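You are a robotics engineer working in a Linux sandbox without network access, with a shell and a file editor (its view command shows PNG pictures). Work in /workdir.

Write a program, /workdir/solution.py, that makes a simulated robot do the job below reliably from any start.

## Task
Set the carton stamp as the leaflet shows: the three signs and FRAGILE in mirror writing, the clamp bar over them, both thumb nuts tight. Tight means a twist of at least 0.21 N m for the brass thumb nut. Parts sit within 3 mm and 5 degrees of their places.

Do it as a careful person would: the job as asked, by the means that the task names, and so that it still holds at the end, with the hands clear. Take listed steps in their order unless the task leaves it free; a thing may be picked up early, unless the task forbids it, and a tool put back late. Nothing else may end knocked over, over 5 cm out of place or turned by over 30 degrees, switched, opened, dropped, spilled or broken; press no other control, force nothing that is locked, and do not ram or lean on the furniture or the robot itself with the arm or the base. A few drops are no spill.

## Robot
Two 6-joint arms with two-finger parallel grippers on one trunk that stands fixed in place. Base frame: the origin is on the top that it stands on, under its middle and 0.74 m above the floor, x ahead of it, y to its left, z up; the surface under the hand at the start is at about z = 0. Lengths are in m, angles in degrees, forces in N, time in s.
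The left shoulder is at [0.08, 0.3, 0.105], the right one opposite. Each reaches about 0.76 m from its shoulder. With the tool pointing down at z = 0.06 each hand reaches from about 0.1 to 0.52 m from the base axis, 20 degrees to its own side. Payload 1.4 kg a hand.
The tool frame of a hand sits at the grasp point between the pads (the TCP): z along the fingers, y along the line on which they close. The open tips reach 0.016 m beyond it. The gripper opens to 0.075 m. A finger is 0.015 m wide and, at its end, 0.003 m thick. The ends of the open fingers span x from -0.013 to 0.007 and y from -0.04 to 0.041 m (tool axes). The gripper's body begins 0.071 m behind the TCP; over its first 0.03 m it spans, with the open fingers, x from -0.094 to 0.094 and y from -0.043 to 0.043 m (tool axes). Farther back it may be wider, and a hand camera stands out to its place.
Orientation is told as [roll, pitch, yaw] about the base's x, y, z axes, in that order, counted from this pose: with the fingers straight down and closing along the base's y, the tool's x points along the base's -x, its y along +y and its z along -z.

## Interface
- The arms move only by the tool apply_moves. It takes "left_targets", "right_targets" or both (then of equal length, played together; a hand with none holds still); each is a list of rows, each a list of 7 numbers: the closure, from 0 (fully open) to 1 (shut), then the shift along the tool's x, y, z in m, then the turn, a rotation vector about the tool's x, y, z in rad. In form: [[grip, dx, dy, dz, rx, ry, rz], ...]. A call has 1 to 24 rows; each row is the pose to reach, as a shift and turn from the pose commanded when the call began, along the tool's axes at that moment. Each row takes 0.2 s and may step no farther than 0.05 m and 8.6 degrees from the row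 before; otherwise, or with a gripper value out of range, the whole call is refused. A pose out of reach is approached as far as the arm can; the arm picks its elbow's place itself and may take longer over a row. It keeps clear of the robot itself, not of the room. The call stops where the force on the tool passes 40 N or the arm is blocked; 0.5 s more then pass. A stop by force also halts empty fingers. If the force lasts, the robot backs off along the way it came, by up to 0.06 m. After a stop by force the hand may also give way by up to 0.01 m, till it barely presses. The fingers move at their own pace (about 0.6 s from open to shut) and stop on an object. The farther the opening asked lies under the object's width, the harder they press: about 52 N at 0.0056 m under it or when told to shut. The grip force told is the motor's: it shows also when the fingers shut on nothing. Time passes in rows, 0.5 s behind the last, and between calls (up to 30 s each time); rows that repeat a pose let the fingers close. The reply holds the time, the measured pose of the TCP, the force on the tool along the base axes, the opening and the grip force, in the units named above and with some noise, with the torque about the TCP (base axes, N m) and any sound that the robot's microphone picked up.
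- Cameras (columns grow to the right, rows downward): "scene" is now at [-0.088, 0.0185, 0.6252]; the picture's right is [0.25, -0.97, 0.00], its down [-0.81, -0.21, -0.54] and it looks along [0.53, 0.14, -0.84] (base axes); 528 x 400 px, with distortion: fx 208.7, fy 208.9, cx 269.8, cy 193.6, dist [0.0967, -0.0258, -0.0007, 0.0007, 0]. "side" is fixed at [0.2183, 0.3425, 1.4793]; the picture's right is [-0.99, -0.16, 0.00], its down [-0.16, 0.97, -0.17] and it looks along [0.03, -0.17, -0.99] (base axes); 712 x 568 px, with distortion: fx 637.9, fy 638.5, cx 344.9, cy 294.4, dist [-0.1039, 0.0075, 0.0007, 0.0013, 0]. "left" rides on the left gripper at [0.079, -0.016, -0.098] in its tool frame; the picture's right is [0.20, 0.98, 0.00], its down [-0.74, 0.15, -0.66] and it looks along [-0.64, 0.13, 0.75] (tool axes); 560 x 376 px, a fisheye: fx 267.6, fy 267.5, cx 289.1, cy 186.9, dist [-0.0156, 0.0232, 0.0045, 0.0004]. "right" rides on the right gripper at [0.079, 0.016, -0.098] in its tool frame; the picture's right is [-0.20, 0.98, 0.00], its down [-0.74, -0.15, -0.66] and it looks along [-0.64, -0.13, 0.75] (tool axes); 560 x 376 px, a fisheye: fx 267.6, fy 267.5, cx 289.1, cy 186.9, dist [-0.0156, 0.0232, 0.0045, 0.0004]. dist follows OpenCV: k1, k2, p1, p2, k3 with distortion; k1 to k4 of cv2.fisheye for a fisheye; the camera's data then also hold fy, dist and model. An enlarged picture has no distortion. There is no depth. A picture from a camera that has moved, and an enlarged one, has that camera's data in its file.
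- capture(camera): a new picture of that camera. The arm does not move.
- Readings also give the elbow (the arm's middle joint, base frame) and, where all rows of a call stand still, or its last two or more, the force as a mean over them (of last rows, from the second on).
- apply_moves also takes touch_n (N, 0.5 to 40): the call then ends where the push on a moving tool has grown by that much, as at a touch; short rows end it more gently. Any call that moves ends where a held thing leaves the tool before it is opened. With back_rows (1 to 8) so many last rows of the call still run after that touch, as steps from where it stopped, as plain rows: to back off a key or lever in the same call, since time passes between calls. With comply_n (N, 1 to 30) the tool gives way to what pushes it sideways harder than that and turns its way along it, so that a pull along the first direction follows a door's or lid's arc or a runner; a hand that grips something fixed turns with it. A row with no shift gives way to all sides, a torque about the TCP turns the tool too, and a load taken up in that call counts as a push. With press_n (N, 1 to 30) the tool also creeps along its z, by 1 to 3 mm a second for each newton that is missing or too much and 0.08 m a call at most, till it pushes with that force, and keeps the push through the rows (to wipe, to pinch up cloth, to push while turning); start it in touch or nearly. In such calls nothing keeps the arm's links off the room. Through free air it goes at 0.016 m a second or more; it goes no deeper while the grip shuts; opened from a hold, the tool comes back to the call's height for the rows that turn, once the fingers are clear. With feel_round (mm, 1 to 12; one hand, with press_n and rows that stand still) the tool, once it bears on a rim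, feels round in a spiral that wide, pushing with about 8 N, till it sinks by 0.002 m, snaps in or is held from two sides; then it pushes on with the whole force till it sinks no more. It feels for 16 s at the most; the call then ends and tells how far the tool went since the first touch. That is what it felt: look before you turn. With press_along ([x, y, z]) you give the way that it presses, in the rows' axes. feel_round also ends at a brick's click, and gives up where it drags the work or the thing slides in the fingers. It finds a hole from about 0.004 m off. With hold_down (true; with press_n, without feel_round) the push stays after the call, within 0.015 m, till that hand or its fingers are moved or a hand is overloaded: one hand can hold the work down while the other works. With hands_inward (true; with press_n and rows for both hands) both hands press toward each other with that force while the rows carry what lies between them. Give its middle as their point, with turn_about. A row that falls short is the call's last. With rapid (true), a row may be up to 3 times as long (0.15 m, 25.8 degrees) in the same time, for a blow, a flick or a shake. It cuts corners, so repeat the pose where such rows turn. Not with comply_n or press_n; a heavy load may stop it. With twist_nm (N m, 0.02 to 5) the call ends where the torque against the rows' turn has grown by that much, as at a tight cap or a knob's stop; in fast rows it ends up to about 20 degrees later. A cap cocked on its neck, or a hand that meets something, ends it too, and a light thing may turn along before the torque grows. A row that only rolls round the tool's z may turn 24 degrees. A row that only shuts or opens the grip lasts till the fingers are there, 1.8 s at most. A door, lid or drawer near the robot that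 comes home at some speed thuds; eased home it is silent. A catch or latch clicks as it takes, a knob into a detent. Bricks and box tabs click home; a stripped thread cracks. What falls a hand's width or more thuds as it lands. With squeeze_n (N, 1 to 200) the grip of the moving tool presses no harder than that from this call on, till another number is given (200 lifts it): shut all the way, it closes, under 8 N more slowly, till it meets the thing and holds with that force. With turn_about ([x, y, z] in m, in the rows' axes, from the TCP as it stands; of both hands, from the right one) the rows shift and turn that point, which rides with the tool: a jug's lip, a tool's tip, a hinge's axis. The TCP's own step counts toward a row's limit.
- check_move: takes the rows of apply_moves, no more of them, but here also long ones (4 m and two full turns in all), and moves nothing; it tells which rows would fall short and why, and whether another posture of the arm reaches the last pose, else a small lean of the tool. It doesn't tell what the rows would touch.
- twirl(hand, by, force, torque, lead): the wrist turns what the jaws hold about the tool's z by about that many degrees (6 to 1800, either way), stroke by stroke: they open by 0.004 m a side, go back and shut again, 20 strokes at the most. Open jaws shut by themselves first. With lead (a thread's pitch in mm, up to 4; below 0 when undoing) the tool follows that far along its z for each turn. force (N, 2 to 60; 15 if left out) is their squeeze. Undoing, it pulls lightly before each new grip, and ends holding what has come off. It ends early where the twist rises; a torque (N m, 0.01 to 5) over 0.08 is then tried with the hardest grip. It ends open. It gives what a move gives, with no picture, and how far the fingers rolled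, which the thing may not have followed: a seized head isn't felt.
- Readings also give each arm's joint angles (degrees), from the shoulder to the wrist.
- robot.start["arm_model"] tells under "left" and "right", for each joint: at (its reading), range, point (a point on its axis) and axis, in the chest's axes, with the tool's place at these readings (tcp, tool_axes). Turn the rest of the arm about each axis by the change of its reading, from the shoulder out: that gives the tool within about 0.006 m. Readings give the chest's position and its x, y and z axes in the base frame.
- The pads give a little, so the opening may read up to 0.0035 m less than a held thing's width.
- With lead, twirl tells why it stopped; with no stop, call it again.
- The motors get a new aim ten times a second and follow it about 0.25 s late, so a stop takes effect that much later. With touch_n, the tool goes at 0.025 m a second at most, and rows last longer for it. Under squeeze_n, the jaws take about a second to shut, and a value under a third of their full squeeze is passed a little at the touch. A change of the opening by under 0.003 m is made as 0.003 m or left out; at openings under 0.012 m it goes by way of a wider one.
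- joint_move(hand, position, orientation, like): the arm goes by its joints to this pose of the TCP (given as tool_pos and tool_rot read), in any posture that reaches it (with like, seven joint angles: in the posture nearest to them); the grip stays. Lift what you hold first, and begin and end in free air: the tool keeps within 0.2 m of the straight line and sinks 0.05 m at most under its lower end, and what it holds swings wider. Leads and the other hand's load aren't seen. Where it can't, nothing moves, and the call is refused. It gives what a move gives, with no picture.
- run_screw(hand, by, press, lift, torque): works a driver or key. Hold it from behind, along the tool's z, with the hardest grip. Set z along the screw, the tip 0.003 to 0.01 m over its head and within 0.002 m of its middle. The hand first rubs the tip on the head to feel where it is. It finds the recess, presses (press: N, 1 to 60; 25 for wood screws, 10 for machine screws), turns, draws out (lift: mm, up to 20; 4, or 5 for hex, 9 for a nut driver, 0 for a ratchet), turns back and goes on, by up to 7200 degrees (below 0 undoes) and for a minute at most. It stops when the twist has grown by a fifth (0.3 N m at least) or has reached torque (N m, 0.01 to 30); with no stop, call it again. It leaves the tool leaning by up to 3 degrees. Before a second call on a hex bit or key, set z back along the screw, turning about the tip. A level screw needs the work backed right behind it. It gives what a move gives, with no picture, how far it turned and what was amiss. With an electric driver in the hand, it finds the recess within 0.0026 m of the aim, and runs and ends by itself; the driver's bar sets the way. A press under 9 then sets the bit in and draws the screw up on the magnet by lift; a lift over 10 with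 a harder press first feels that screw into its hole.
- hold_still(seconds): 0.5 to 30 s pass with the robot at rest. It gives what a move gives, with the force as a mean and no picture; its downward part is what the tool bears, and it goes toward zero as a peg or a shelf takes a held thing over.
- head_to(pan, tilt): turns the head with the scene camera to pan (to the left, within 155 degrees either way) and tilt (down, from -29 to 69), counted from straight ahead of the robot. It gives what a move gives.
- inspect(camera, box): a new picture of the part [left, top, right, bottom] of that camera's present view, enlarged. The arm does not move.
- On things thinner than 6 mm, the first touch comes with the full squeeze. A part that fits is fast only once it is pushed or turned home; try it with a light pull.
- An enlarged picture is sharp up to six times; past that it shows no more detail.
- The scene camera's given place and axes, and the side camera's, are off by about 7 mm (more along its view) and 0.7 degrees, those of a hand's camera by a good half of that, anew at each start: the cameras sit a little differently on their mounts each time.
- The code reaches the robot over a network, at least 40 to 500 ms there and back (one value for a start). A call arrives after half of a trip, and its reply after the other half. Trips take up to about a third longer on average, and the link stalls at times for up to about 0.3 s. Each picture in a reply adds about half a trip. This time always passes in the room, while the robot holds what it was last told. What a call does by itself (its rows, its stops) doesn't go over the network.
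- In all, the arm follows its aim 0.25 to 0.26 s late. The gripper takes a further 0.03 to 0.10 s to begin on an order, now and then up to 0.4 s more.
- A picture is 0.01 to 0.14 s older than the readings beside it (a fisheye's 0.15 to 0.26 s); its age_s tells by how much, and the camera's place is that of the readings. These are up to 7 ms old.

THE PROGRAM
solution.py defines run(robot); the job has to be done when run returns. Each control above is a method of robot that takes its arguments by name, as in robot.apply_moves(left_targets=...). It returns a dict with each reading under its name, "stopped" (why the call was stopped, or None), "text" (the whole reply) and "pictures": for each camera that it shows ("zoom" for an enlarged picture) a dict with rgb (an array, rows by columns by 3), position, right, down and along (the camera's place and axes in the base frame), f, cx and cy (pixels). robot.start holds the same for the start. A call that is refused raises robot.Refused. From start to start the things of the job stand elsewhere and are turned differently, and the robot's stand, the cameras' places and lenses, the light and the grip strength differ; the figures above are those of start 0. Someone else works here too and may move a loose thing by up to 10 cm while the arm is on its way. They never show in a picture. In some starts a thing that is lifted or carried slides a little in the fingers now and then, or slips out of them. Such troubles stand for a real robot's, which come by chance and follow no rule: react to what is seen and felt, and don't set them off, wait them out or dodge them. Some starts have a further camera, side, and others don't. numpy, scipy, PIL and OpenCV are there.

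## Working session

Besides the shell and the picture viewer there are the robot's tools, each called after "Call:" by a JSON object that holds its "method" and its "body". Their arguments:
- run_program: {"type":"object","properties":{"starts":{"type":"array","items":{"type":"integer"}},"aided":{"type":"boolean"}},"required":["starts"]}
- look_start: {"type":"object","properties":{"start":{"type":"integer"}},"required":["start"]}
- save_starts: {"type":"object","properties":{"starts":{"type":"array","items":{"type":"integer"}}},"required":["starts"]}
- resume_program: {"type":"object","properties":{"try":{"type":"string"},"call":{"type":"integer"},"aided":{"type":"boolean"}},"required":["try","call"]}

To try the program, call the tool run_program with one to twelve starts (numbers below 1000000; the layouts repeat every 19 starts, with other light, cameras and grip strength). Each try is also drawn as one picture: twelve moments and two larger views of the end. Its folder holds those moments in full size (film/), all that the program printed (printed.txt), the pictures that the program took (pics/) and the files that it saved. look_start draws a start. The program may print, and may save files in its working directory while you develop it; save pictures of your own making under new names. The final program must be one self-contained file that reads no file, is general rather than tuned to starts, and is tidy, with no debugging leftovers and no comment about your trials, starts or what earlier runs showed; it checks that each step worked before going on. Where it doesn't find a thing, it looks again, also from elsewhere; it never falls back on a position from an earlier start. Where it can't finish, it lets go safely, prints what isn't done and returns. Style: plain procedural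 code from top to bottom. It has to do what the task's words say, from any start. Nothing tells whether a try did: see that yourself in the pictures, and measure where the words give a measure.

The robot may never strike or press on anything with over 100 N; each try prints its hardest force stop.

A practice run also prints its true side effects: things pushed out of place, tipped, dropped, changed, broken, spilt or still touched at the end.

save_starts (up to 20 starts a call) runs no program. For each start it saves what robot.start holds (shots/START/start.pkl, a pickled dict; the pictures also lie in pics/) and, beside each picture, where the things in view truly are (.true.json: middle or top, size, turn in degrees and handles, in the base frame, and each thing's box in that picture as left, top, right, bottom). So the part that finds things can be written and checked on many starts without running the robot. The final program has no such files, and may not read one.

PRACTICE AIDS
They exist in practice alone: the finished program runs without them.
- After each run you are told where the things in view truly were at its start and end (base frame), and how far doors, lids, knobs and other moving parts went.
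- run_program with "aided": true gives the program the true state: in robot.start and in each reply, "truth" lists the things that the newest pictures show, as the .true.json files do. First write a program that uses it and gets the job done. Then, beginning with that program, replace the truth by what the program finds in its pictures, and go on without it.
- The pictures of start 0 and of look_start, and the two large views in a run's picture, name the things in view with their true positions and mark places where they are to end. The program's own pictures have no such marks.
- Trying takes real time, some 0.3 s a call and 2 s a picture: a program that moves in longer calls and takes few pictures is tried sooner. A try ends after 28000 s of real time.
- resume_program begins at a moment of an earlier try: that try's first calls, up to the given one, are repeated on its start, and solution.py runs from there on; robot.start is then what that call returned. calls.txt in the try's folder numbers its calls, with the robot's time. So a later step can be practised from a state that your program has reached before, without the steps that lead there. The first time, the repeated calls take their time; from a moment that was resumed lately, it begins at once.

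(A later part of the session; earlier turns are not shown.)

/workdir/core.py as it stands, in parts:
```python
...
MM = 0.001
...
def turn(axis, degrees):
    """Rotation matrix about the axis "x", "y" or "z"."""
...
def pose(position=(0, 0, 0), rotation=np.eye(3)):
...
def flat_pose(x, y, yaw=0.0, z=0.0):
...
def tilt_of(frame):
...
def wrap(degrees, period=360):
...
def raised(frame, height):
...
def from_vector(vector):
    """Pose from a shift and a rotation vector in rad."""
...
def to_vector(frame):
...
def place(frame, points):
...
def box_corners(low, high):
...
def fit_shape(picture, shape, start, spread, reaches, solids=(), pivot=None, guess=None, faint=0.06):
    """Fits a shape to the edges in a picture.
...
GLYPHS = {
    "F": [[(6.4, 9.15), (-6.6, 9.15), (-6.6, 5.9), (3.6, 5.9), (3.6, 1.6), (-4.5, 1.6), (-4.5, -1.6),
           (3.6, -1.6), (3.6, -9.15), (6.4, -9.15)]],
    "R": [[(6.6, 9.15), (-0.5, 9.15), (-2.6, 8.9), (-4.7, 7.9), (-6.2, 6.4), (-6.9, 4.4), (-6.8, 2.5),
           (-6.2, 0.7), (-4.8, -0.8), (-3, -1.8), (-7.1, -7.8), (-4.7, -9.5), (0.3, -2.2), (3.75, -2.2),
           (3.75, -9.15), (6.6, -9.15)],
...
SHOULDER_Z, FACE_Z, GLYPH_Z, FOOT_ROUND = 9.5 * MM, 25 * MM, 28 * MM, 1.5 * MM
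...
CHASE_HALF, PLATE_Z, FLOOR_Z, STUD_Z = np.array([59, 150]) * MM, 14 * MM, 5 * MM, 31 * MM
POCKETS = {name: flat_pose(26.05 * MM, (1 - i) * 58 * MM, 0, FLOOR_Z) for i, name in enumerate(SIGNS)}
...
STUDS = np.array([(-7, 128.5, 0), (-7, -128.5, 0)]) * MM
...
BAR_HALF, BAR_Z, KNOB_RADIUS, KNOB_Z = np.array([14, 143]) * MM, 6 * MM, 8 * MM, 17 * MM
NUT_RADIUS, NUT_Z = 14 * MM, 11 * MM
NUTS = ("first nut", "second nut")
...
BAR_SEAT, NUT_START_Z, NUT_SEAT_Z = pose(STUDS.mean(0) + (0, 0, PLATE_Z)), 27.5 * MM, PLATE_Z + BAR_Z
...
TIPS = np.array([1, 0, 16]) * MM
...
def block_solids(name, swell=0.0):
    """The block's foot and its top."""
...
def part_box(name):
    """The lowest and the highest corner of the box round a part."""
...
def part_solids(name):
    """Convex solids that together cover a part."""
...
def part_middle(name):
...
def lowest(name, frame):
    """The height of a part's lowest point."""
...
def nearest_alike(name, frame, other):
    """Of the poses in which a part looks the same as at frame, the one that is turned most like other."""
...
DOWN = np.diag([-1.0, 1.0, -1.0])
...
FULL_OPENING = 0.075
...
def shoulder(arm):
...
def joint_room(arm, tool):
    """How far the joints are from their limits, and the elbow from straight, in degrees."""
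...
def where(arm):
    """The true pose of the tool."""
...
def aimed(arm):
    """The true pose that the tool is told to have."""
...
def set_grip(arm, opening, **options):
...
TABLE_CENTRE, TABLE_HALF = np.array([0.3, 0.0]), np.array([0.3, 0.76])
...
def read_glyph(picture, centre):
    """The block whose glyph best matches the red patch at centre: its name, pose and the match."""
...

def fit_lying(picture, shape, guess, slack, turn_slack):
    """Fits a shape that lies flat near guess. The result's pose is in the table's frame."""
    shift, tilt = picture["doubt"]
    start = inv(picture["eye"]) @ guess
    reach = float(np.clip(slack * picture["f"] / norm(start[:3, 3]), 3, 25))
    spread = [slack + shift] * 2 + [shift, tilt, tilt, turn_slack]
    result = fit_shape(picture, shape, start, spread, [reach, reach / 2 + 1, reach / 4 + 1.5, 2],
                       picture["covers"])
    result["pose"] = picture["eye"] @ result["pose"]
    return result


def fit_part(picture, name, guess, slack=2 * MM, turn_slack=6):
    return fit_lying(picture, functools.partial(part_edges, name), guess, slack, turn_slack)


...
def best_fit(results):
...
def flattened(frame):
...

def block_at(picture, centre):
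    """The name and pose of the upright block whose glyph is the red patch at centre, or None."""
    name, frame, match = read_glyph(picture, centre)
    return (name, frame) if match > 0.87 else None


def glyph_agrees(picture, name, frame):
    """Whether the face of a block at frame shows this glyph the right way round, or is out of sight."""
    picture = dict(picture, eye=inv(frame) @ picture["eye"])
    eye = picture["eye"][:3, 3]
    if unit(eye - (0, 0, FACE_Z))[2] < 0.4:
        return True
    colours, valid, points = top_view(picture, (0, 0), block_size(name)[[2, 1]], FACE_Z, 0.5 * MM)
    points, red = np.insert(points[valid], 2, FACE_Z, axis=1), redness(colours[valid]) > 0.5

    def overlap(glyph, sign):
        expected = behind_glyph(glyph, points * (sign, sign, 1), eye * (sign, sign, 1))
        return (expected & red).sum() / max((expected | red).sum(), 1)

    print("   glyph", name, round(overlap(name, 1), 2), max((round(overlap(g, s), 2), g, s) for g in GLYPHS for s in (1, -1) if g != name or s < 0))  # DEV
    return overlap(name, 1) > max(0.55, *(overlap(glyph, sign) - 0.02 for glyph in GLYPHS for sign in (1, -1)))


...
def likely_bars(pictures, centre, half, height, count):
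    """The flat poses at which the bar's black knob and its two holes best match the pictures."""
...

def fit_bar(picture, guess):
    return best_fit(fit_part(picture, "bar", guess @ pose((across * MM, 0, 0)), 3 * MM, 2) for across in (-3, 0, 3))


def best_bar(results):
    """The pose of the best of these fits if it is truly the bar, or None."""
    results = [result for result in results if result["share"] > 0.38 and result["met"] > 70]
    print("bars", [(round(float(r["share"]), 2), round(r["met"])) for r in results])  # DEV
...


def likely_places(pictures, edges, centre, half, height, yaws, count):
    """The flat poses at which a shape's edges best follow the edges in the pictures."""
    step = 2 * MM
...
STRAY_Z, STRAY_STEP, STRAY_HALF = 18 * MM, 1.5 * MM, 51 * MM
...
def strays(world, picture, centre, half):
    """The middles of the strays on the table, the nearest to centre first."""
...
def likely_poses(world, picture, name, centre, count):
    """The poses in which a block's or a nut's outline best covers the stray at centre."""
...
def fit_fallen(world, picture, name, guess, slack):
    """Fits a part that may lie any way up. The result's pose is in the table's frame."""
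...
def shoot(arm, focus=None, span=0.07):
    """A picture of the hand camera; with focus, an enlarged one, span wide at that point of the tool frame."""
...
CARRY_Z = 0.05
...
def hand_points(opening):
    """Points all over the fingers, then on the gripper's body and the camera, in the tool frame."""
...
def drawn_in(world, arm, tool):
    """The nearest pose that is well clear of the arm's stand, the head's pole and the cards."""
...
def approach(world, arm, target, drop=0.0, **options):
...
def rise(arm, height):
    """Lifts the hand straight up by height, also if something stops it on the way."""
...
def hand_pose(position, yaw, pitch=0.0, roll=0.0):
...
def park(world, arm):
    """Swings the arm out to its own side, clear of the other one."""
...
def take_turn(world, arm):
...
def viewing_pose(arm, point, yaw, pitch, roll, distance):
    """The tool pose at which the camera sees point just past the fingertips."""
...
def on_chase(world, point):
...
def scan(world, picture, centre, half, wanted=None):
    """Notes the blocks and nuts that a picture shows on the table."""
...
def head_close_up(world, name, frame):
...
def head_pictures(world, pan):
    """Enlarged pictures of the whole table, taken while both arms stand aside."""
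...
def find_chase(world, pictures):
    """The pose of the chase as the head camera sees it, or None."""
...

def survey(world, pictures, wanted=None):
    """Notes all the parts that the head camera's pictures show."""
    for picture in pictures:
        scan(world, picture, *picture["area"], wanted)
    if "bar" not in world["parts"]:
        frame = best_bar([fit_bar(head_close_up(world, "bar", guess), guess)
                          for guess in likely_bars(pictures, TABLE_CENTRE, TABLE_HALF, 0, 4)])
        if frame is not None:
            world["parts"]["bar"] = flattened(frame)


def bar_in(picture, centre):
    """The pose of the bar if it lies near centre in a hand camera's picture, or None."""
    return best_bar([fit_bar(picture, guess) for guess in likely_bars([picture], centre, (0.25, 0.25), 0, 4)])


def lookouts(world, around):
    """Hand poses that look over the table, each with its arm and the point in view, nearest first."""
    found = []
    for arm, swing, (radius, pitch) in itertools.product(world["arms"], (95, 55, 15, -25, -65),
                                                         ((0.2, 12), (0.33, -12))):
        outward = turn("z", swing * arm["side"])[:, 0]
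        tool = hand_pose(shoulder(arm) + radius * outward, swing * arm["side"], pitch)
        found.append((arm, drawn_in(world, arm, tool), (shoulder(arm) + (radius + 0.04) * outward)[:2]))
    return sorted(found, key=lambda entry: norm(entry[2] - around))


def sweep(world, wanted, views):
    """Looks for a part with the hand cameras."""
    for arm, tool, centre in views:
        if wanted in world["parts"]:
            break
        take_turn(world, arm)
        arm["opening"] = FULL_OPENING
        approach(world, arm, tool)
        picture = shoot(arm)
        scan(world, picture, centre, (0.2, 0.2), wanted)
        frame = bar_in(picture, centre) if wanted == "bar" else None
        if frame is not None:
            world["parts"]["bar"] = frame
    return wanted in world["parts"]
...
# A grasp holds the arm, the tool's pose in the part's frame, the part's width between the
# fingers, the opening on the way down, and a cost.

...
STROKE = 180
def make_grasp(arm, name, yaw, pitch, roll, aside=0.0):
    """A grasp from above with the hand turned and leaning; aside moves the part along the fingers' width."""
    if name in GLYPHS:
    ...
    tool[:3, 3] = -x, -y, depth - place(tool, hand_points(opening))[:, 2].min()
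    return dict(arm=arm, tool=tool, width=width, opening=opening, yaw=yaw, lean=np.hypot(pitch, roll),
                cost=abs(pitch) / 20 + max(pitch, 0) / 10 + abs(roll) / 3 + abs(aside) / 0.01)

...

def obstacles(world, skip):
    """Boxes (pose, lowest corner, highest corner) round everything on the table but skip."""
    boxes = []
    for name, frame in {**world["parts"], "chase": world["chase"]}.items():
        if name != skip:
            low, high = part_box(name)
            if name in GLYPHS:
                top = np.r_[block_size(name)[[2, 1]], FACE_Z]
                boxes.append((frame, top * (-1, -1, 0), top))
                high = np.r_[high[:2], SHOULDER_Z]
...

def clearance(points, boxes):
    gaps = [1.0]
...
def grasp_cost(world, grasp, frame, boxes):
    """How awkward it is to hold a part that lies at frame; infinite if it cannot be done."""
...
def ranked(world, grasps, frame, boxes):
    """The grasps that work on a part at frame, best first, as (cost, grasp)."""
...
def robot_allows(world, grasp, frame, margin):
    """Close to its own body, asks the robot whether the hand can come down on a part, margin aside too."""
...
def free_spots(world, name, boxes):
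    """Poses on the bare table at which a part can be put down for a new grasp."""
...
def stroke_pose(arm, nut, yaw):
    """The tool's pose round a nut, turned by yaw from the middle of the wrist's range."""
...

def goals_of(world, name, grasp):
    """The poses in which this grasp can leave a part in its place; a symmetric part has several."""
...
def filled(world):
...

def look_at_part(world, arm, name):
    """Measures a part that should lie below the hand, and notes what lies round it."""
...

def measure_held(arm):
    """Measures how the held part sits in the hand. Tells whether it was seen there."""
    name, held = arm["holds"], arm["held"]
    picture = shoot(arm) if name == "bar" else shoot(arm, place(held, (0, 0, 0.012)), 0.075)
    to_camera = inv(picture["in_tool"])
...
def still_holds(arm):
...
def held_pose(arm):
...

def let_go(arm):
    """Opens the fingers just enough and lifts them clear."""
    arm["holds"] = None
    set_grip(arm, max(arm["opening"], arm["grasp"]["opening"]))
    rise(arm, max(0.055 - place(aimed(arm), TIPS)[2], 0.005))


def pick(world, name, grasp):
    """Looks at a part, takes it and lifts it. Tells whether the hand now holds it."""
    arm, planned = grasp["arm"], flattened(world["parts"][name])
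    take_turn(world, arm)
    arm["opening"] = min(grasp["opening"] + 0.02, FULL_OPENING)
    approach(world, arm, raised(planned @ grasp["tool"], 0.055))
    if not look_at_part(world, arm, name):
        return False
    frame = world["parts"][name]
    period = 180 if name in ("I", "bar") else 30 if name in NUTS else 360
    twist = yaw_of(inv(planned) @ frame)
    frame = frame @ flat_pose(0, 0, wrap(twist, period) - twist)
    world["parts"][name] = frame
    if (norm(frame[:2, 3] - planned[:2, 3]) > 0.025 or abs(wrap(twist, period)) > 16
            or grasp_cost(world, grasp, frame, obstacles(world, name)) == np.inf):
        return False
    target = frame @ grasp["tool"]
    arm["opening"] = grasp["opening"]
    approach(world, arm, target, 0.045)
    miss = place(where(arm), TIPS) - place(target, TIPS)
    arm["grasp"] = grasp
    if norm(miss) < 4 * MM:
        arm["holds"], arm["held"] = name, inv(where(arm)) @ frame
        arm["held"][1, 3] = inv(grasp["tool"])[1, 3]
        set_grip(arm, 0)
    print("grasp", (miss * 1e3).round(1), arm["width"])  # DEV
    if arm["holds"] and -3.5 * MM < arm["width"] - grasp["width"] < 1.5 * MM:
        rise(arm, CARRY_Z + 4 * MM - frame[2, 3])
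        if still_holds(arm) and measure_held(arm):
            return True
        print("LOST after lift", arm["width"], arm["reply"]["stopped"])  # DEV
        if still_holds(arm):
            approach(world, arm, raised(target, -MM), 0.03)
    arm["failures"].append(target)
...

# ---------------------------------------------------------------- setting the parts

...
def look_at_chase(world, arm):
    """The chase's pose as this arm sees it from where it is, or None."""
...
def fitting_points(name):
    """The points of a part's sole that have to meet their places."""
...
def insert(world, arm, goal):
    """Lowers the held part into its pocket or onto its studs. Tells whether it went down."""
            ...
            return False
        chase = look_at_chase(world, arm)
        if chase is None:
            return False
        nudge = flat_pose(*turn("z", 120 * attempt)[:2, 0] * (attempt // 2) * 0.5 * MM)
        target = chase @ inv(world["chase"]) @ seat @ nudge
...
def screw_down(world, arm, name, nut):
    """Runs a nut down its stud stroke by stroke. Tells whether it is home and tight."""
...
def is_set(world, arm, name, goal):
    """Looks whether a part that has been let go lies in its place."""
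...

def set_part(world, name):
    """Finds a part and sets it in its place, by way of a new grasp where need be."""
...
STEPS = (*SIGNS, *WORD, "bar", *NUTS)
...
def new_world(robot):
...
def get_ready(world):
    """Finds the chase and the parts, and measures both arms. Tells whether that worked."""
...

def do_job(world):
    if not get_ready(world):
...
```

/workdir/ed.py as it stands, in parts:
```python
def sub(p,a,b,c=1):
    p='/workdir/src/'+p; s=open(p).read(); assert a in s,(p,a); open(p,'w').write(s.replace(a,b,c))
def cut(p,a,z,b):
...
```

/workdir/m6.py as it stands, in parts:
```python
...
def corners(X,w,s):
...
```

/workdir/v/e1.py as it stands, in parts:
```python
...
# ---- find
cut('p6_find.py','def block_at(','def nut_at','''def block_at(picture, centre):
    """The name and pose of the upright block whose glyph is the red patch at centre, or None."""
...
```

```bash
cd /workdir
cat > v/e2.py <<'E'
import sys; sys.path.insert(0,'/workdir')
from ed import *
cut('p6_find.py','def block_at(','def glyph_agrees','''def block_at(picture, centre):
    """The name and pose of the upright block whose glyph is the red patch at centre, or None."""
    name, frame, match = read_glyph(picture, centre)
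    if match < 0.87 or "joints" in picture and fit_part(picture, name, frame, 3 * MM)["share"] < 0.33:
        return None
    return name, frame


''')
cut('p6_find.py','def fit_lying(','def fit_part','''def fit_lying(picture, shape, guess, slack, turn_slack, loose=False):
    """Fits a shape that lies flat or, with loose, nearly so. The result's pose is in the table's frame."""
    shift, tilt = picture["doubt"]
    start = inv(picture["eye"]) @ guess
    reach = float(np.clip(slack * picture["f"] / norm(start[:3, 3]), 3, 25))
    spread = [slack + shift] * 2 + ([0.01, 8, 8] if loose else [shift, tilt, tilt]) + [turn_slack]
    result = fit_shape(picture, shape, start, spread, [reach, reach / 2 + 1, reach / 4 + 1.5, 2],
                       picture["covers"])
    result["pose"] = picture["eye"] @ result["pose"]
    return result


''')
cut('p6_find.py','def fit_bar(','def best_bar','''def fit_bar(picture, guess):
    return best_fit(fit_lying(picture, bar_edges, guess @ pose((across * MM, 0, 0)), 3 * MM, 2, guess[2, 3] > 5 * MM)
                    for across in (-3, 0, 3))


''')
cut('p6_find.py','def best_bar(','def likely_places','''def is_bar(result):
    print("   bar", round(float(result["share"]), 2), round(result["met"]), (result["pose"][:3, 3] * 1e3).round(), round(tilt_of(result["pose"])))  # DEV
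    return result["share"] > 0.38 and result["met"] > 70


def bar_in(picture, centre):
    """The pose of the bar if it lies near centre in a hand camera's picture, or None."""
    results = []
    for height in (0, PLATE_Z, FLOOR_Z + GLYPH_Z):
        results += [fit_bar(picture, guess) for guess in likely_bars([picture], centre, (0.25, 0.25), height, 4)]
        if best_fit(results)["share"] > 0.55:
            break
    return best_fit(results)["pose"] if is_bar(best_fit(results)) else None


''')
# ---- strays
open('/workdir/src/p6_strays.py','a').write('''

def grounded(picture, name, frame):
    """A part's pose, slid along the line of sight until it rests on the table."""
    sight = place(frame, part_middle(name)) - picture["eye"][:3, 3]
    return pose(sight * lowest(name, frame) / -sight[2]) @ frame
''')
# ---- survey
cut('p9_survey.py','def survey(',None,'''def survey(world, pictures, wanted=None):
    """Notes all the parts that the head camera's pictures show."""
    for picture in pictures:
        scan(world, picture, *picture["area"], wanted)
    if "bar" not in world["parts"]:
        result = best_fit(fit_bar(head_close_up(world, "bar", guess), guess)
                          for guess in likely_bars(pictures, TABLE_CENTRE, TABLE_HALF, 0, 4))
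        if is_bar(result):
            world["parts"]["bar"] = flattened(result["pose"])


def follow_chase(world):
    """Looks with the head camera whether the chase has been moved."""
    chase = find_chase(world, head_pictures(world, 0))
    if chase is not None and norm(place(chase, STUDS)[:, :2] - place(world["chase"], STUDS)[:, :2], axis=1).max() > 4 * MM:
        shift = flattened(chase) @ inv(world["chase"])
        world["chase"] = flattened(chase)
        world["parts"].update({name: shift @ world["parts"][name] for name in world["done"]})


def checked(picture, name, result):
    """A fit that counts for nothing if too little of the part was seen or its glyph is another."""
    if result["met"] < 35 or name in GLYPHS and not glyph_agrees(picture, name, result["pose"]):
        return dict(result, share=0.0)
    return result


def close_up(arm, name, frame, span):
    return shoot(arm, place(inv(where(arm)) @ frame, part_middle(name)), span)


def measure_upright(arm, picture, name, guess):
    guess = fit_part(picture, name, guess, 3 * MM)["pose"]
    picture = close_up(arm, name, guess, 0.075)
    return checked(picture, name, fit_part(picture, name, guess, 1.5 * MM, 3))


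def measure_fallen(world, arm, name, guesses):
    picture = close_up(arm, name, guesses[0], 0.11)
    result = best_fit(fit_fallen(world, picture, name, guess @ flat_pose(0, 0, yaw), 3 * MM)
                      for guess in guesses for yaw in (0, 15 if name in NUTS else 180))
    result = checked(picture, name, result)
    if lowest(name, result["pose"]) < 8 * MM and not on_chase(world, result["pose"][:2, 3]):
        result["pose"] = grounded(picture, name, result["pose"])
    print("   fallen", name, round(result["share"], 2), round(result["met"]), (result["pose"][:3, 3] * 1e3).round(), round(tilt_of(result["pose"])))  # DEV
    return result


def look_for(world, arm, name, guess):
    """Measures a part that should lie near guess, any way up, and notes what lies round it."""
    centre, half = guess[:2, 3], (0.16, 0.16)
    world["parts"].pop(name, None)
    picture = shoot(arm)
    scan(world, picture, centre, half, name)
    if name == "bar":
        frame = bar_in(picture, centre)
    else:
        frame = world["parts"].pop(name, None)
        if frame is None or norm(frame[:2, 3] - centre) < 0.03:
            best = measure_fallen(world, arm, name, [guess]) if frame is None else measure_upright(arm, picture, name, frame)
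            for middle in strays(world, picture, centre, half)[:4] if best["share"] < 0.5 else ():
                guesses = likely_poses(world, picture, name, middle, 8)
                best = best_fit([best, measure_fallen(world, arm, name, guesses)])
                if best["share"] > 0.5:
                    break
            frame = best["pose"] if best["share"] > 0.35 else None
            print("look", name, round(best["share"], 2), ((best["pose"] - guess)[:3, 3] * 1e3).round(1), round(tilt_of(best["pose"]), 1))  # DEV
    if frame is None:
        lose(world, name, guess)
        return False
    world["parts"][name] = nearest_alike(name, frame, pose()) if name in NUTS else frame
    return True


def hover_over(world, point, yaw=0):
    """Brings the nearer hand's camera over a point of the table, turned by yaw. Gives that arm."""
    arm = min(world["arms"], key=lambda arm: norm(point - shoulder(arm)[:2]))
    x, y = point - shoulder(arm)[:2]
    pitch = np.interp(np.hypot(x, y), (0.18, 0.45), (12, -22)) if yaw == 0 else 0
    tool = viewing_pose(arm, (*point, STRAY_Z), math.degrees(math.atan2(y, x)) + yaw, pitch, 0, 0.21)
    take_turn(world, arm)
    arm["opening"] = FULL_OPENING
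    approach(world, arm, drawn_in(world, arm, tool))
    return arm


def search(world, name):
    """Looks for a part where it was last, then with the head camera, then everywhere."""
    print("SEARCH", name)  # DEV
    last = world["lost"].pop(name, world["chase"])
    if any(look_for(world, hover_over(world, last[:2, 3], yaw), name, last) for yaw in (0, 70, -70)):
        return True
    everywhere = [(shoulder(arm) + radius * turn("z", swing * arm["side"])[:, 0])[:2] for arm in world["arms"]
                  for swing in (95, 55, 15, -25, -65) for radius in (0.18, 0.37)]
    for pan, yaw in ((10, 0), (-10, 60)):
        pictures = head_pictures(world, pan)
        survey(world, pictures, name)
        if name in world["parts"]:
            return True
        suspects = [middle for picture in pictures for middle in strays(world, picture, *picture["area"])]
        print("  suspects", np.round(suspects, 2).tolist())  # DEV
        for points, count in ((suspects * (name != "bar"), 5), (everywhere, None)):
            for point in sorted(points, key=lambda point: norm(point - last[:2, 3]))[:count]:
                if look_for(world, hover_over(world, point, yaw), name, flat_pose(*point)):
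                    return True
        world["parts"] = {other: frame for other, frame in world["parts"].items() if other in (*world["done"], "bar")}
    return False


def lose(world, name, near):
    world["parts"].pop(name, None)
    world["lost"][name] = near
''')
# ---- grasps
sub('pa_grasp.py','''# fingers, the opening on the way down, and a cost.''','''# fingers, the opening on the way down, a cost, and the pose in which it puts the part down.''')
sub('pa_grasp.py','''yaw=yaw, lean=np.hypot(pitch, roll),
''','''rest=pose(),
                yaw=yaw, lean=np.hypot(pitch, roll),  # DEV
''')
sub('pa_grasp.py','''def obstacles(world, skip):''','''def clears_table(tool, opening):
    points = hand_points(opening)
    return (place(tool, points)[:, 2] - 0.05 * norm(points - TIPS, axis=1)).min() > 0


def righting(name, tool, opening):
    """The cost and the pose of putting a held part down as nearly upright as the hand can lean."""
    across = tool[:3, 1]
    steepest = 45 if name in NUTS else 28
    found = [(np.inf, pose())]
    for angle in range(-180, 180, 6):
        rest = from_vector(np.r_[0, 0, 0, across * np.radians(angle)]) @ pose(-part_middle(name))
        rest = raised(rest, -lowest(name, rest))
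        lean, tilt = tilt_of(rest @ tool @ pose(rotation=DOWN)), abs(wrap(angle, 180 if name in NUTS else 360))
        if lean < 46 and not steepest < tilt < 85 and clears_table(raised(rest, -2 * MM) @ tool, opening):
            found.append((lean / 25 + (tilt / 10 if tilt <= steepest else 8 + tilt / 20), rest))
    return min(found, key=cheapest)


def fallen_grasps(world, name, frame):
    """The ways to take a part that does not stand upright; the fingers close across its own z."""
    found = []
    for yaw, pitch, depth in itertools.product(range(0, 360, 90 if name in GLYPHS else 30),
                                               (0, -18, 18, -35, 35), (7 * MM, 3 * MM, -MM)):
        x, y, z = turn("z", -yaw) @ frame[2, :3]
        slope, width = abs(math.degrees(math.asin(y))), make_grasp(None, name, yaw, 0, 0)["width"]
        height = {"bar": KNOB_Z - 4 * MM}.get(name, NUT_Z / 2 if name in NUTS else 19 * MM if yaw % 180 else 15 * MM)
        tool = hand_pose((0, 0, height), yaw, math.degrees(math.atan2(x, z)) + pitch) @ pose((0, 0, depth) - TIPS)
        opening = round(width + (12 + 0.7 * slope) * MM, 4)
        own = part_boxes(name, pose())[-1:] if name == "bar" or name in GLYPHS and yaw % 180 else []
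        if (slope < 36 and opening < FULL_OPENING and clears_table(frame @ tool, opening)
                and clearance(place(tool, hand_points(width)), own) > 1.5 * MM):
            cost, rest = righting(name, tool, opening)
            cost += abs(pitch) / 25 + slope / 10 + (7 * MM - depth) / (4 * MM)
            found += [dict(arm=arm, tool=tool, width=width, opening=opening, rest=rest, cost=cost,
                           yaw=(yaw, round(depth * 1e3), round(tilt_of(rest))), lean=pitch,  # DEV
                           )
                      for arm in world["arms"]]
    return found


def part_boxes(name, frame):
    """Boxes (pose, lowest corner, highest corner) that cover a part; that of a block's foot is the last."""
    solids = block_solids(name) if name in GLYPHS else part_solids(name)
    return [(frame, corners.min(0), corners.max(0)) for corners in solids[::-1]]


def obstacles(world, skip):''')
cut('pa_grasp.py','def obstacles(','def clearance','''def obstacles(world, skip):
    """Boxes round everything on the table but skip."""
    studs = [(world["chase"] @ pose(stud), np.array([-4, -4, 0]) * MM, np.array([4 * MM, 4 * MM, STUD_Z]))
             for stud in STUDS]
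    return studs + [box for name, frame in {**world["parts"], "chase": world["chase"]}.items() if name != skip
                    for box in part_boxes(name, frame)]


''')
cut('pa_grasp.py','def goals_of(',None,'''def seats_of(world, name):
    """The poses in which a part is in its place; a symmetric part has several."""
    if name in POCKETS:
        seats = [POCKETS[name] @ flat_pose(0, 0, yaw) for yaw in ((0, 180) if name == "I" else (0,))]
    elif name == "bar":
        seats = [BAR_SEAT @ flat_pose(0, 0, yaw) for yaw in (0, 180)]
    else:
        taken = [place(inv(world["chase"]), world["parts"][nut][:3, 3]) for nut in NUTS if nut in world["done"]]
        seats = [pose(stud + (0, 0, NUT_SEAT_Z)) for stud in STUDS if all(norm(stud - each) > 0.05 for each in taken)]
    return [world["chase"] @ seat for seat in seats]


def goals_of(world, name, grasp):
    """The poses in which this grasp can leave a part in its place."""
    arm, seats = grasp["arm"], seats_of(world, name)
    if name not in NUTS:
        return seats
    return [stroke_pose(arm, seat, STROKE / 2) @ inv(grasp["tool"]) for seat in seats
            if all(joint_room(arm, stroke_pose(arm, seat, yaw * STROKE)) > 6 for yaw in (-0.5, 0, 0.5))]


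def final_grasps(world, name, boxes):
    """The grasps that can set a part in its place, best first, as (cost, grasp, goal)."""
    finals = [(grasp["cost"] + grasp_cost(world, grasp, goal, boxes), grasp, goal)
              for grasp in all_grasps(world, name, True) for goal in goals_of(world, name, grasp)]
    return sorted((entry for entry in finals if entry[0] < np.inf), key=cheapest)


def best_detour(world, name, frame, firsts, finals, limit=np.inf):
    """The best of firsts to take a part from frame to a free spot, as (cost, grasp, pose at the spot).

    A spot at which one of finals can take the part again is much preferred.
    """
    boxes, best = obstacles(world, name), (limit, None, None)
    for spot_cost, spot in free_spots(world, name, boxes) if firsts else ():
        spot_cost += sum(norm(spot[:2, 3] - each[:2, 3]) for each in [frame] + [goal for *_, goal in finals[:1]])
        for first_cost, first in firsts:
            cost = spot_cost + first_cost
            cost += grasp_cost(world, first, spot @ first["rest"], boxes) if cost < best[0] else 0
            onward = [final_cost + 2 * grasp_cost(world, final, spot, boxes)
                      for final_cost, final, _ in finals[:8] if cost + final_cost < best[0]]
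            best = min(best, (cost + min(onward + [30]), first, spot @ first["rest"]), key=cheapest)
    return best


def settled(world, frame):
    """A pose that is nearly level made quite level and, off the chase, put on the table."""
    if tilt_of(frame) > 7:
        return frame
    return raised(flattened(frame), frame[2, 3] * (on_chase(world, frame[:2, 3]) or frame[2, 3] > 8 * MM))


def plan_move(world, name, margin):
    """The best grasp for a part and where to take it: to its place, or to a spot for a new grasp."""
    frame, boxes = settled(world, world["parts"][name]), obstacles(world, name)
    finals, upright = final_grasps(world, name, boxes), tilt_of(frame) < 1
    direct = sorted(((cost + grasp_cost(world, grasp, frame, boxes), grasp, goal)
                     for cost, grasp, goal in finals if upright), key=cheapest)
    best = next((entry for entry in direct if entry[0] < np.inf and robot_allows(world, entry[1], frame, margin)),
                (np.inf, None, None))
    detour = 6 if name == "bar" else 3
    if best[0] > detour + 1:
        grasps = all_grasps(world, name) if upright else fallen_grasps(world, name, frame)
        allowed = (entry for entry in ranked(world, grasps, frame, boxes)
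                   if robot_allows(world, entry[1], frame, margin))
        cost, *move = best_detour(world, name, frame, list(itertools.islice(allowed, 4)), finals, best[0] - detour)
        best = best if move[0] is None else (cost, *move)
    return best[1:]
''')
# ---- steps
cut('pb_steps.py','def look_at_part(','def measure_held','')
sub('pb_steps.py','''shoot(arm, place(held, (0, 0, 0.012)), 0.075)''','''shoot(arm, place(held, part_middle(name)), 0.075)''')
cut('pb_steps.py','def let_go(','# ---------------------------------------------------------------- setting the parts','''def let_go(arm):
    """Opens the fingers just enough and lifts them clear."""
    arm["holds"] = None
    set_grip(arm, max(arm["opening"], arm["grasp"]["opening"]))
    rise(arm, max(0.055 - place(aimed(arm), TIPS)[2], 0.03))


def carry_height(name, frame):
    """How far a part at frame is lifted to be carried; one that leans swings lower as it turns."""
    return CARRY_Z - lowest(name, frame) + (0.015 if tilt_of(frame) > 7 else 0)


def pick(world, name, grasp):
    """Looks at a part, takes it and lifts it. Tells whether the hand now holds it."""
    arm, planned = grasp["arm"], settled(world, world["parts"][name])
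    take_turn(world, arm)
    arm["opening"] = min(grasp["opening"] + 0.02, FULL_OPENING)
    arrived = approach(world, arm, raised(planned @ grasp["tool"], 0.055))
    if not look_for(world, arm, name, planned) or not arrived:
        arm["failures"].append(planned @ grasp["tool"])
        return False
    frame = nearest_alike(name, world["parts"][name], planned)
    moved = to_vector(inv(planned) @ frame)
    if (norm(moved[:3]) > 0.025 or np.degrees(norm(moved[3:])) > 16 or np.degrees(norm(moved[3:5])) > 9
            or grasp_cost(world, grasp, frame, obstacles(world, name)) == np.inf):
        arm["failures"].append(raised(planned @ grasp["tool"], 0.04))
        return False
    target = frame @ grasp["tool"]
    arm["opening"], arm["grasp"] = grasp["opening"], grasp
    approach(world, arm, target, 0.045)
    miss = place(where(arm), TIPS) - place(target, TIPS)
    if norm(miss) < 4 * MM:
        arm["holds"], arm["held"] = name, inv(where(arm)) @ frame
        arm["held"][1, 3] = inv(grasp["tool"])[1, 3]
        set_grip(arm, 0)
    print("grasp", (miss * 1e3).round(1), arm["width"])  # DEV
    if arm["holds"] and -3.5 * MM < arm["width"] - grasp["width"] < 1.5 * MM:
        rise(arm, carry_height(name, frame) + 4 * MM)
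        if still_holds(arm):
            measure_held(arm)
            return True
        print("LOST after lift", arm["width"], arm["reply"]["stopped"])  # DEV
        lose(world, name, frame)
    arm["failures"].append(target)
    let_go(arm)
    return False


def carry_over(world, arm, goal):
    """Brings the held part over goal. Tells whether it is still held."""
    for _ in range(3):
        arrived = approach(world, arm, raised(goal, carry_height(arm["holds"], goal)) @ inv(arm["held"]))
        if arrived or not still_holds(arm):
            break
    return still_holds(arm) and measure_held(arm)


def put_down(world, arm, spot=None):
    """Puts the held part on the bare table, at spot if that is free."""
    name = arm["holds"]
    for _ in range(3):
        if spot is None and still_holds(arm):
            finals = final_grasps(world, name, obstacles(world, name))
            spot = best_detour(world, name, held_pose(arm), [(0, arm["grasp"])], finals)[2]
        if spot is None or not carry_over(world, arm, spot) and not still_holds(arm):
            break
        scan(world, shoot(arm), spot[:2, 3], (0.1, 0.1))
        target, height = spot @ inv(arm["held"]), carry_height(name, spot)
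        boxes = obstacles(world, name)
        if (clearance(place(spot, box_corners(*part_box(name))), boxes) > 6 * MM
                and clearance(place(target, hand_points(arm["grasp"]["opening"])), boxes) > MM):
            approach(world, arm, raised(target, -2 * MM), height)
            if lowest(name, held_pose(arm)) < 5 * MM:
                break
            rise(arm, height)
        arm["failures"].append(target)
        spot = None
    frame = held_pose(arm)
    if still_holds(arm) and tilt_of(frame) < 12:
        world["parts"][name] = flattened(frame)
    else:
        print("LOST or tipped", name, arm["width"], round(tilt_of(frame)))  # DEV
        lose(world, name, frame)
    let_go(arm)


''')
sub('pb_steps.py','''        chase = look_at_chase(world, arm)
        if chase is None:
            return False
        nudge''','''        fingers = place(goal @ inv(arm["held"]), hand_points(arm["width"]))
        if clearance(fingers, obstacles(world, name)) < 0.3 * MM:
            print("TOO CLOSE", name)  # DEV
            return False
        chase = look_at_chase(world, arm)
        if chase is None:
            world["doubt"] = True
            return False
        nudge''')
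cut('pb_steps.py','def set_part(',None,'''def seat_under(world, name):
    """The seat in which a part already lies, or on whose stud a nut already sits, or None."""
    frame, points = world["parts"][name], fitting_points(name)
    for seat in seats_of(world, name):
        off = place(frame, points) - place(seat, points)
        if abs(off[:, :2]).max() < 4 * MM and off[:, 2].max() < (12 if name in NUTS else 3) * MM and tilt_of(frame) < 12:
            return seat
    return None


def bring(world, name):
    """Moves a part once, to its place or to a spot for a new grasp. Gives the arm if it got to its place."""
    grasp, goal = plan_move(world, name, 0.01)
    if grasp is None:
        grasp, goal = plan_move(world, name, 0)
    if grasp is None:
        print("NO PLAN", name, world["parts"][name][:3, 3], tilt_of(world["parts"][name]))  # DEV
        lose(world, name, world["parts"][name])
        return None
    arm = grasp["arm"]
    print("PLAN", name, arm["reply"]["clock"], arm["name"], grasp["yaw"], grasp["lean"], goal[:3, 3].round(3))  # DEV
    if not pick(world, name, grasp):
        return None
    if not on_chase(world, goal[:2, 3]):
        put_down(world, arm, goal)
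    elif not insert(world, arm, goal):
        put_down(world, arm)
    else:
        world["parts"][name] = held_pose(arm) if name in NUTS else goal
        if name not in NUTS:
            let_go(arm)
        return arm
    return None


def set_part(world, name):
    """Finds a part and sets it in its place. Tells whether it was seen there in the end."""
    for _ in range(16):
        if world.pop("doubt", False):
            follow_chase(world)
        if name not in world["parts"] and not search(world, name):
            return False
        arm = bring(world, name) if seat_under(world, name) is None else hover_over(world, world["parts"][name][:2, 3])
        if arm is None:
            continue
        frame = world["parts"][name]
        seat = min(seats_of(world, name), key=lambda seat: norm(seat - frame, axis=0) @ (0.01, 0.01, 0, 1))
        if screw_down(world, arm, name, frame) if name in NUTS else is_set(world, arm, name, seat):
            world["parts"][name] = seat
            return True
        print("NOT SET", name)  # DEV
        lose(world, name, frame)
    return False


def review(world):
    """Looks at every block again before the bar covers it, and strikes off those that are not set."""
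    for yaw in (0, 70):
        arm = hover_over(world, world["chase"][:2, 3], yaw)
        doubtful = [name for name in (filled(world) if yaw == 0 else doubtful)
                    if not is_set(world, arm, name, world["parts"][name])]
        if not doubtful:
            return
    print("REVIEW", doubtful)  # DEV
    for name in doubtful:
        world["done"].remove(name)
        lose(world, name, world["parts"][name])
''')
cut('pz_run.py','def do_job(',None,'''def not_done(world):
    return [name for name in STEPS if name not in world["done"]]


def do_job(world):
    if not get_ready(world):
        return
    DEV_MARK(world, "ready")  # DEV
    do_steps(world)


def do_steps(world):
    for _ in range(2 * len(STEPS)):
        missing = not_done(world)
        if not missing or not set_part(world, missing[0]):
            return
        world["done"].append(missing[0])
        if missing[1:2] == ["bar"]:
            review(world)
        DEV_MARK(world, missing[0])  # DEV


def run(robot):
    world = new_world(robot)
    try:
        do_job(world)
    except robot.Refused as refusal:
        print("The robot refused a call:", refusal)
    for arm in world["arms"]:
        if arm["holds"]:
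            put_down(world, arm)
        park(world, arm)
    print("Not done: " + ", ".join(not_done(world)) if not_done(world) else "The stamp is set.")
''')
E
python3 v/e2.py && ./build.sh && python3 -m pyflakes core.py 2>&1 | head; cat > v/t2ref.sh <<'E'
for i in "$@"; do python3 t2.py $i & done; wait
E
nproc; sh v/t2ref.sh 0 1 2 3 4 5 6 7
```

```text
python3.13: No module named pyflakes
2Traceback (most recent call last):
  File "/workdir/core.py", line 668, in set_aim
    take_reading(arm, arm["robot"].joint_move(
                      ^^^^^^^^^^^^^^^^^^^^^^^
AttributeError: 'Rb' object has no attribute 'joint_move'

During handling of the above exception, another exception occurred:

Traceback (most recent call last):
  File "/workdir/t2.py", line 21, in <module>
    g,to=plan_move(w,n,.01)
         ~~~~~~~~~^^^^^^^^^
  File "/workdir/core.py", line 1719, in plan_move
    best = next((entry for entry in direct if entry[0] < np.inf and robot_allows(world, entry[1], frame, margin)),
  File "/workdir/core.py", line 1719, in <genexpr>
    best = next((entry for entry in direct if entry[0] < np.inf and robot_allows(world, entry[1], frame, margin)),
                                                                    ~~~~~~~~~~~~^^^^^^^^^^^^^^^^^^^^^^^^^^^^^^^^
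  File "/workdir/core.py", line 1626, in robot_allows
    make_way(world, arm)
    ~~~~~~~~^^^^^^^^^^^^
  File "/workdir/core.py", line 1233, in make_way
    park(world, other)
    ~~~~^^^^^^^^^^^^^^
  File "/workdir/core.py", line 1226, in park
    travel(world, arm, hand_pose(shoulder(arm) + turn("z", swing) @ (0.22, 0, 0.02), swing))
    ~~~~~~^^^^^^^^^^^^^^^^^^^^^^^^^^^^^^^^^^^^^^^^^^^^^^^^^^^^^^^^^^^^^^^^^^^^^^^^^^^^^^^^^^
  File "/workdir/core.py", line 1204, in travel
    set_aim(arm)
    ~~~~~~~^^^^^
  File "/workdir/core.py", line 672, in set_aim
    except arm["robot"].Refused:
           ^^^^^^^^^^^^^^^^^^^^
AttributeError: 'Rb' object has no attribute 'Refused'
Traceback (most recent call last):
  File "/workdir/core.py", line 668, in set_aim
    take_reading(arm, arm["robot"].joint_move(
                      ^^^^^^^^^^^^^^^^^^^^^^^
AttributeError: 'Rb' object has no attribute 'joint_move'

During handling of the above exception, another exception occurred:

Traceback (most recent call last):
  File "/workdir/t2.py", line 21, in <module>
    g,to=plan_move(w,n,.01)
         ~~~~~~~~~^^^^^^^^^
  File "/workdir/core.py", line 1719, in plan_move
    best = next((entry for entry in direct if entry[0] < np.inf and robot_allows(world, entry[1], frame, margin)),
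  File "/workdir/core.py", line 1719, in <genexpr>
    best = next((entry for entry in direct if entry[0] < np.inf and robot_allows(world, entry[1], frame, margin)),
                                                                    ~~~~~~~~~~~~^^^^^^^^^^^^^^^^^^^^^^^^^^^^^^^^
  File "/workdir/core.py", line 1626, in robot_allows
    make_way(world, arm)
    ~~~~~~~~^^^^^^^^^^^^
  File "/workdir/core.py", line 1233, in make_way
    park(world, other)
    ~~~~^^^^^^^^^^^^^^
  File "/workdir/core.py", line 1226, in park
    travel(world, arm, hand_pose(shoulder(arm) + turn("z", swing) @ (0.22, 0, 0.02), swing))
    ~~~~~~^^^^^^^^^^^^^^^^^^^^^^^^^^^^^^^^^^^^^^^^^^^^^^^^^^^^^^^^^^^^^^^^^^^^^^^^^^^^^^^^^^
  File "/workdir/core.py", line 1204, in travel
    set_aim(arm)
    ~~~~~~~^^^^^
  File "/workdir/core.py", line 672, in set_aim
    except arm["robot"].Refused:
           ^^^^^^^^^^^^^^^^^^^^
AttributeError: 'Rb' object has no attribute 'Refused'
Traceback (most recent call last):
  File "/workdir/core.py", line 668, in set_aim
    take_reading(arm, arm["robot"].joint_move(
                      ^^^^^^^^^^^^^^^^^^^^^^^
AttributeError: 'Rb' object has no attribute 'joint_move'

During handling of the above exception, another exception occurred:

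Traceback (most recent call last):
  File "/workdir/t2.py", line 21, in <module>
    g,to=plan_move(w,n,.01)
         ~~~~~~~~~^^^^^^^^^
  File "/workdir/core.py", line 1719, in plan_move
    best = next((entry for entry in direct if entry[0] < np.inf and robot_allows(world, entry[1], frame, margin)),
  File "/workdir/core.py", line 1719, in <genexpr>
    best = next((entry for entry in direct if entry[0] < np.inf and robot_allows(world, entry[1], frame, margin)),
                                                                    ~~~~~~~~~~~~^^^^^^^^^^^^^^^^^^^^^^^^^^^^^^^^
  File "/workdir/core.py", line 1626, in robot_allows
    make_way(world, arm)
    ~~~~~~~~^^^^^^^^^^^^
  File "/workdir/core.py", line 1233, in make_way
    park(world, other)
    ~~~~^^^^^^^^^^^^^^
  File "/workdir/core.py", line 1226, in park
    travel(world, arm, hand_pose(shoulder(arm) + turn("z", swing) @ (0.22, 0, 0.02), swing))
    ~~~~~~^^^^^^^^^^^^^^^^^^^^^^^^^^^^^^^^^^^^^^^^^^^^^^^^^^^^^^^^^^^^^^^^^^^^^^^^^^^^^^^^^^
  File "/workdir/core.py", line 1204, in travel
    set_aim(arm)
    ~~~~~~~^^^^^
  File "/workdir/core.py", line 672, in set_aim
    except arm["robot"].Refused:
           ^^^^^^^^^^^^^^^^^^^^
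AttributeError: 'Rb' object has no attribute 'Refused'
Traceback (most recent call last):
  File "/workdir/core.py", line 668, in set_aim
    take_reading(arm, arm["robot"].joint_move(
                      ^^^^^^^^^^^^^^^^^^^^^^^
AttributeError: 'Rb' object has no attribute 'joint_move'

During handling of the above exception, another exception occurred:

Traceback (most recent call last):
  File "/workdir/t2.py", line 21, in <module>
    g,to=plan_move(w,n,.01)
         ~~~~~~~~~^^^^^^^^^
  File "/workdir/core.py", line 1719, in plan_move
    best = next((entry for entry in direct if entry[0] < np.inf and robot_allows(world, entry[1], frame, margin)),
  File "/workdir/core.py", line 1719, in <genexpr>
    best = next((entry for entry in direct if entry[0] < np.inf and robot_allows(world, entry[1], frame, margin)),
                                                                    ~~~~~~~~~~~~^^^^^^^^^^^^^^^^^^^^^^^^^^^^^^^^
  File "/workdir/core.py", line 1626, in robot_allows
    make_way(world, arm)
    ~~~~~~~~^^^^^^^^^^^^
  File "/workdir/core.py", line 1233, in make_way
    park(world, other)
    ~~~~^^^^^^^^^^^^^^
  File "/workdir/core.py", line 1226, in park
    travel(world, arm, hand_pose(shoulder(arm) + turn("z", swing) @ (0.22, 0, 0.02), swing))
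    ~~~~~~^^^^^^^^^^^^^^^^^^^^^^^^^^^^^^^^^^^^^^^^^^^^^^^^^^^^^^^^^^^^^^^^^^^^^^^^^^^^^^^^^^
  File "/workdir/core.py", line 1204, in travel
    set_aim(arm)
    ~~~~~~~^^^^^
  File "/workdir/core.py", line 672, in set_aim
    except arm["robot"].Refused:
           ^^^^^^^^^^^^^^^^^^^^
AttributeError: 'Rb' object has no attribute 'Refused'
Traceback (most recent call last):
  File "/workdir/core.py", line 668, in set_aim
    take_reading(arm, arm["robot"].joint_move(
                      ^^^^^^^^^^^^^^^^^^^^^^^
AttributeError: 'Rb' object has no attribute 'joint_move'

During handling of the above exception, another exception occurred:

Traceback (most recent call last):
  File "/workdir/t2.py", line 21, in <module>
    g,to=plan_move(w,n,.01)
         ~~~~~~~~~^^^^^^^^^
  File "/workdir/core.py", line 1719, in plan_move
    best = next((entry for entry in direct if entry[0] < np.inf and robot_allows(world, entry[1], frame, margin)),
  File "/workdir/core.py", line 1719, in <genexpr>
    best = next((entry for entry in direct if entry[0] < np.inf and robot_allows(world, entry[1], frame, margin)),
                                                                    ~~~~~~~~~~~~^^^^^^^^^^^^^^^^^^^^^^^^^^^^^^^^
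  File "/workdir/core.py", line 1626, in robot_allows
    make_way(world, arm)
    ~~~~~~~~^^^^^^^^^^^^
  File "/workdir/core.py", line 1233, in make_way
    park(world, other)
    ~~~~^^^^^^^^^^^^^^
  File "/workdir/core.py", line 1226, in park
    travel(world, arm, hand_pose(shoulder(arm) + turn("z", swing) @ (0.22, 0, 0.02), swing))
    ~~~~~~^^^^^^^^^^^^^^^^^^^^^^^^^^^^^^^^^^^^^^^^^^^^^^^^^^^^^^^^^^^^^^^^^^^^^^^^^^^^^^^^^^
  File "/workdir/core.py", line 1204, in travel
    set_aim(arm)
    ~~~~~~~^^^^^
  File "/workdir/core.py", line 672, in set_aim
    except arm["robot"].Refused:
           ^^^^^^^^^^^^^^^^^^^^
AttributeError: 'Rb' object has no attribute 'Refused'
Traceback (most recent call last):
  File "/workdir/core.py", line 668, in set_aim
    take_reading(arm, arm["robot"].joint_move(
                      ^^^^^^^^^^^^^^^^^^^^^^^
AttributeError: 'Rb' object has no attribute 'joint_move'

During handling of the above exception, another exception occurred:

Traceback (most recent call last):
  File "/workdir/t2.py", line 21, in <module>
    g,to=plan_move(w,n,.01)
         ~~~~~~~~~^^^^^^^^^
  File "/workdir/core.py", line 1719, in plan_move
    best = next((entry for entry in direct if entry[0] < np.inf and robot_allows(world, entry[1], frame, margin)),
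  File "/workdir/core.py", line 1719, in <genexpr>
    best = next((entry for entry in direct if entry[0] < np.inf and robot_allows(world, entry[1], frame, margin)),
                                                                    ~~~~~~~~~~~~^^^^^^^^^^^^^^^^^^^^^^^^^^^^^^^^
  File "/workdir/core.py", line 1626, in robot_allows
    make_way(world, arm)
    ~~~~~~~~^^^^^^^^^^^^
  File "/workdir/core.py", line 1233, in make_way
    park(world, other)
    ~~~~^^^^^^^^^^^^^^
  File "/workdir/core.py", line 1226, in park
    travel(world, arm, hand_pose(shoulder(arm) + turn("z", swing) @ (0.22, 0, 0.02), swing))
    ~~~~~~^^^^^^^^^^^^^^^^^^^^^^^^^^^^^^^^^^^^^^^^^^^^^^^^^^^^^^^^^^^^^^^^^^^^^^^^^^^^^^^^^^
  File "/workdir/core.py", line 1204, in travel
    set_aim(arm)
    ~~~~~~~^^^^^
  File "/workdir/core.py", line 672, in set_aim
    except arm["robot"].Refused:
           ^^^^^^^^^^^^^^^^^^^^
AttributeError: 'Rb' object has no attribute 'Refused'
Traceback (most recent call last):
  File "/workdir/core.py", line 668, in set_aim
    take_reading(arm, arm["robot"].joint_move(
                      ^^^^^^^^^^^^^^^^^^^^^^^
AttributeError: 'Rb' object has no attribute 'joint_move'

During handling of the above exception, another exception occurred:

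Traceback (most recent call last):
  File "/workdir/t2.py", line 21, in <module>
    g,to=plan_move(w,n,.01)
         ~~~~~~~~~^^^^^^^^^
  File "/workdir/core.py", line 1719, in plan_move
    best = next((entry for entry in direct if entry[0] < np.inf and robot_allows(world, entry[1], frame, margin)),
  File "/workdir/core.py", line 1719, in <genexpr>
    best = next((entry for entry in direct if entry[0] < np.inf and robot_allows(world, entry[1], frame, margin)),
                                                                    ~~~~~~~~~~~~^^^^^^^^^^^^^^^^^^^^^^^^^^^^^^^^
  File "/workdir/core.py", line 1626, in robot_allows
    make_way(world, arm)
    ~~~~~~~~^^^^^^^^^^^^
  File "/workdir/core.py", line 1233, in make_way
    park(world, other)
    ~~~~^^^^^^^^^^^^^^
  File "/workdir/core.py", line 1226, in park
    travel(world, arm, hand_pose(shoulder(arm) + turn("z", swing) @ (0.22, 0, 0.02), swing))
    ~~~~~~^^^^^^^^^^^^^^^^^^^^^^^^^^^^^^^^^^^^^^^^^^^^^^^^^^^^^^^^^^^^^^^^^^^^^^^^^^^^^^^^^^
  File "/workdir/core.py", line 1204, in travel
    set_aim(arm)
    ~~~~~~~^^^^^
  File "/workdir/core.py", line 672, in set_aim
    except arm["robot"].Refused:
           ^^^^^^^^^^^^^^^^^^^^
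AttributeError: 'Rb' object has no attribute 'Refused'
Traceback (most recent call last):
  File "/workdir/core.py", line 668, in set_aim
    take_reading(arm, arm["robot"].joint_move(
                      ^^^^^^^^^^^^^^^^^^^^^^^
AttributeError: 'Rb' object has no attribute 'joint_move'

During handling of the above exception, another exception occurred:

Traceback (most recent call last):
  File "/workdir/t2.py", line 21, in <module>
    g,to=plan_move(w,n,.01)
         ~~~~~~~~~^^^^^^^^^
  File "/workdir/core.py", line 1719, in plan_move
    best = next((entry for entry in direct if entry[0] < np.inf and robot_allows(world, entry[1], frame, margin)),
  File "/workdir/core.py", line 1719, in <genexpr>
    best = next((entry for entry in direct if entry[0] < np.inf and robot_allows(world, entry[1], frame, margin)),
                                                                    ~~~~~~~~~~~~^^^^^^^^^^^^^^^^^^^^^^^^^^^^^^^^
  File "/workdir/core.py", line 1626, in robot_allows
    make_way(world, arm)
    ~~~~~~~~^^^^^^^^^^^^
  File "/workdir/core.py", line 1233, in make_way
    park(world, other)
    ~~~~^^^^^^^^^^^^^^
  File "/workdir/core.py", line 1226, in park
    travel(world, arm, hand_pose(shoulder(arm) + turn("z", swing) @ (0.22, 0, 0.02), swing))
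    ~~~~~~^^^^^^^^^^^^^^^^^^^^^^^^^^^^^^^^^^^^^^^^^^^^^^^^^^^^^^^^^^^^^^^^^^^^^^^^^^^^^^^^^^
  File "/workdir/core.py", line 1204, in travel
    set_aim(arm)
    ~~~~~~~^^^^^
  File "/workdir/core.py", line 672, in set_aim
    except arm["robot"].Refused:
           ^^^^^^^^^^^^^^^^^^^^
AttributeError: 'Rb' object has no attribute 'Refused'
```

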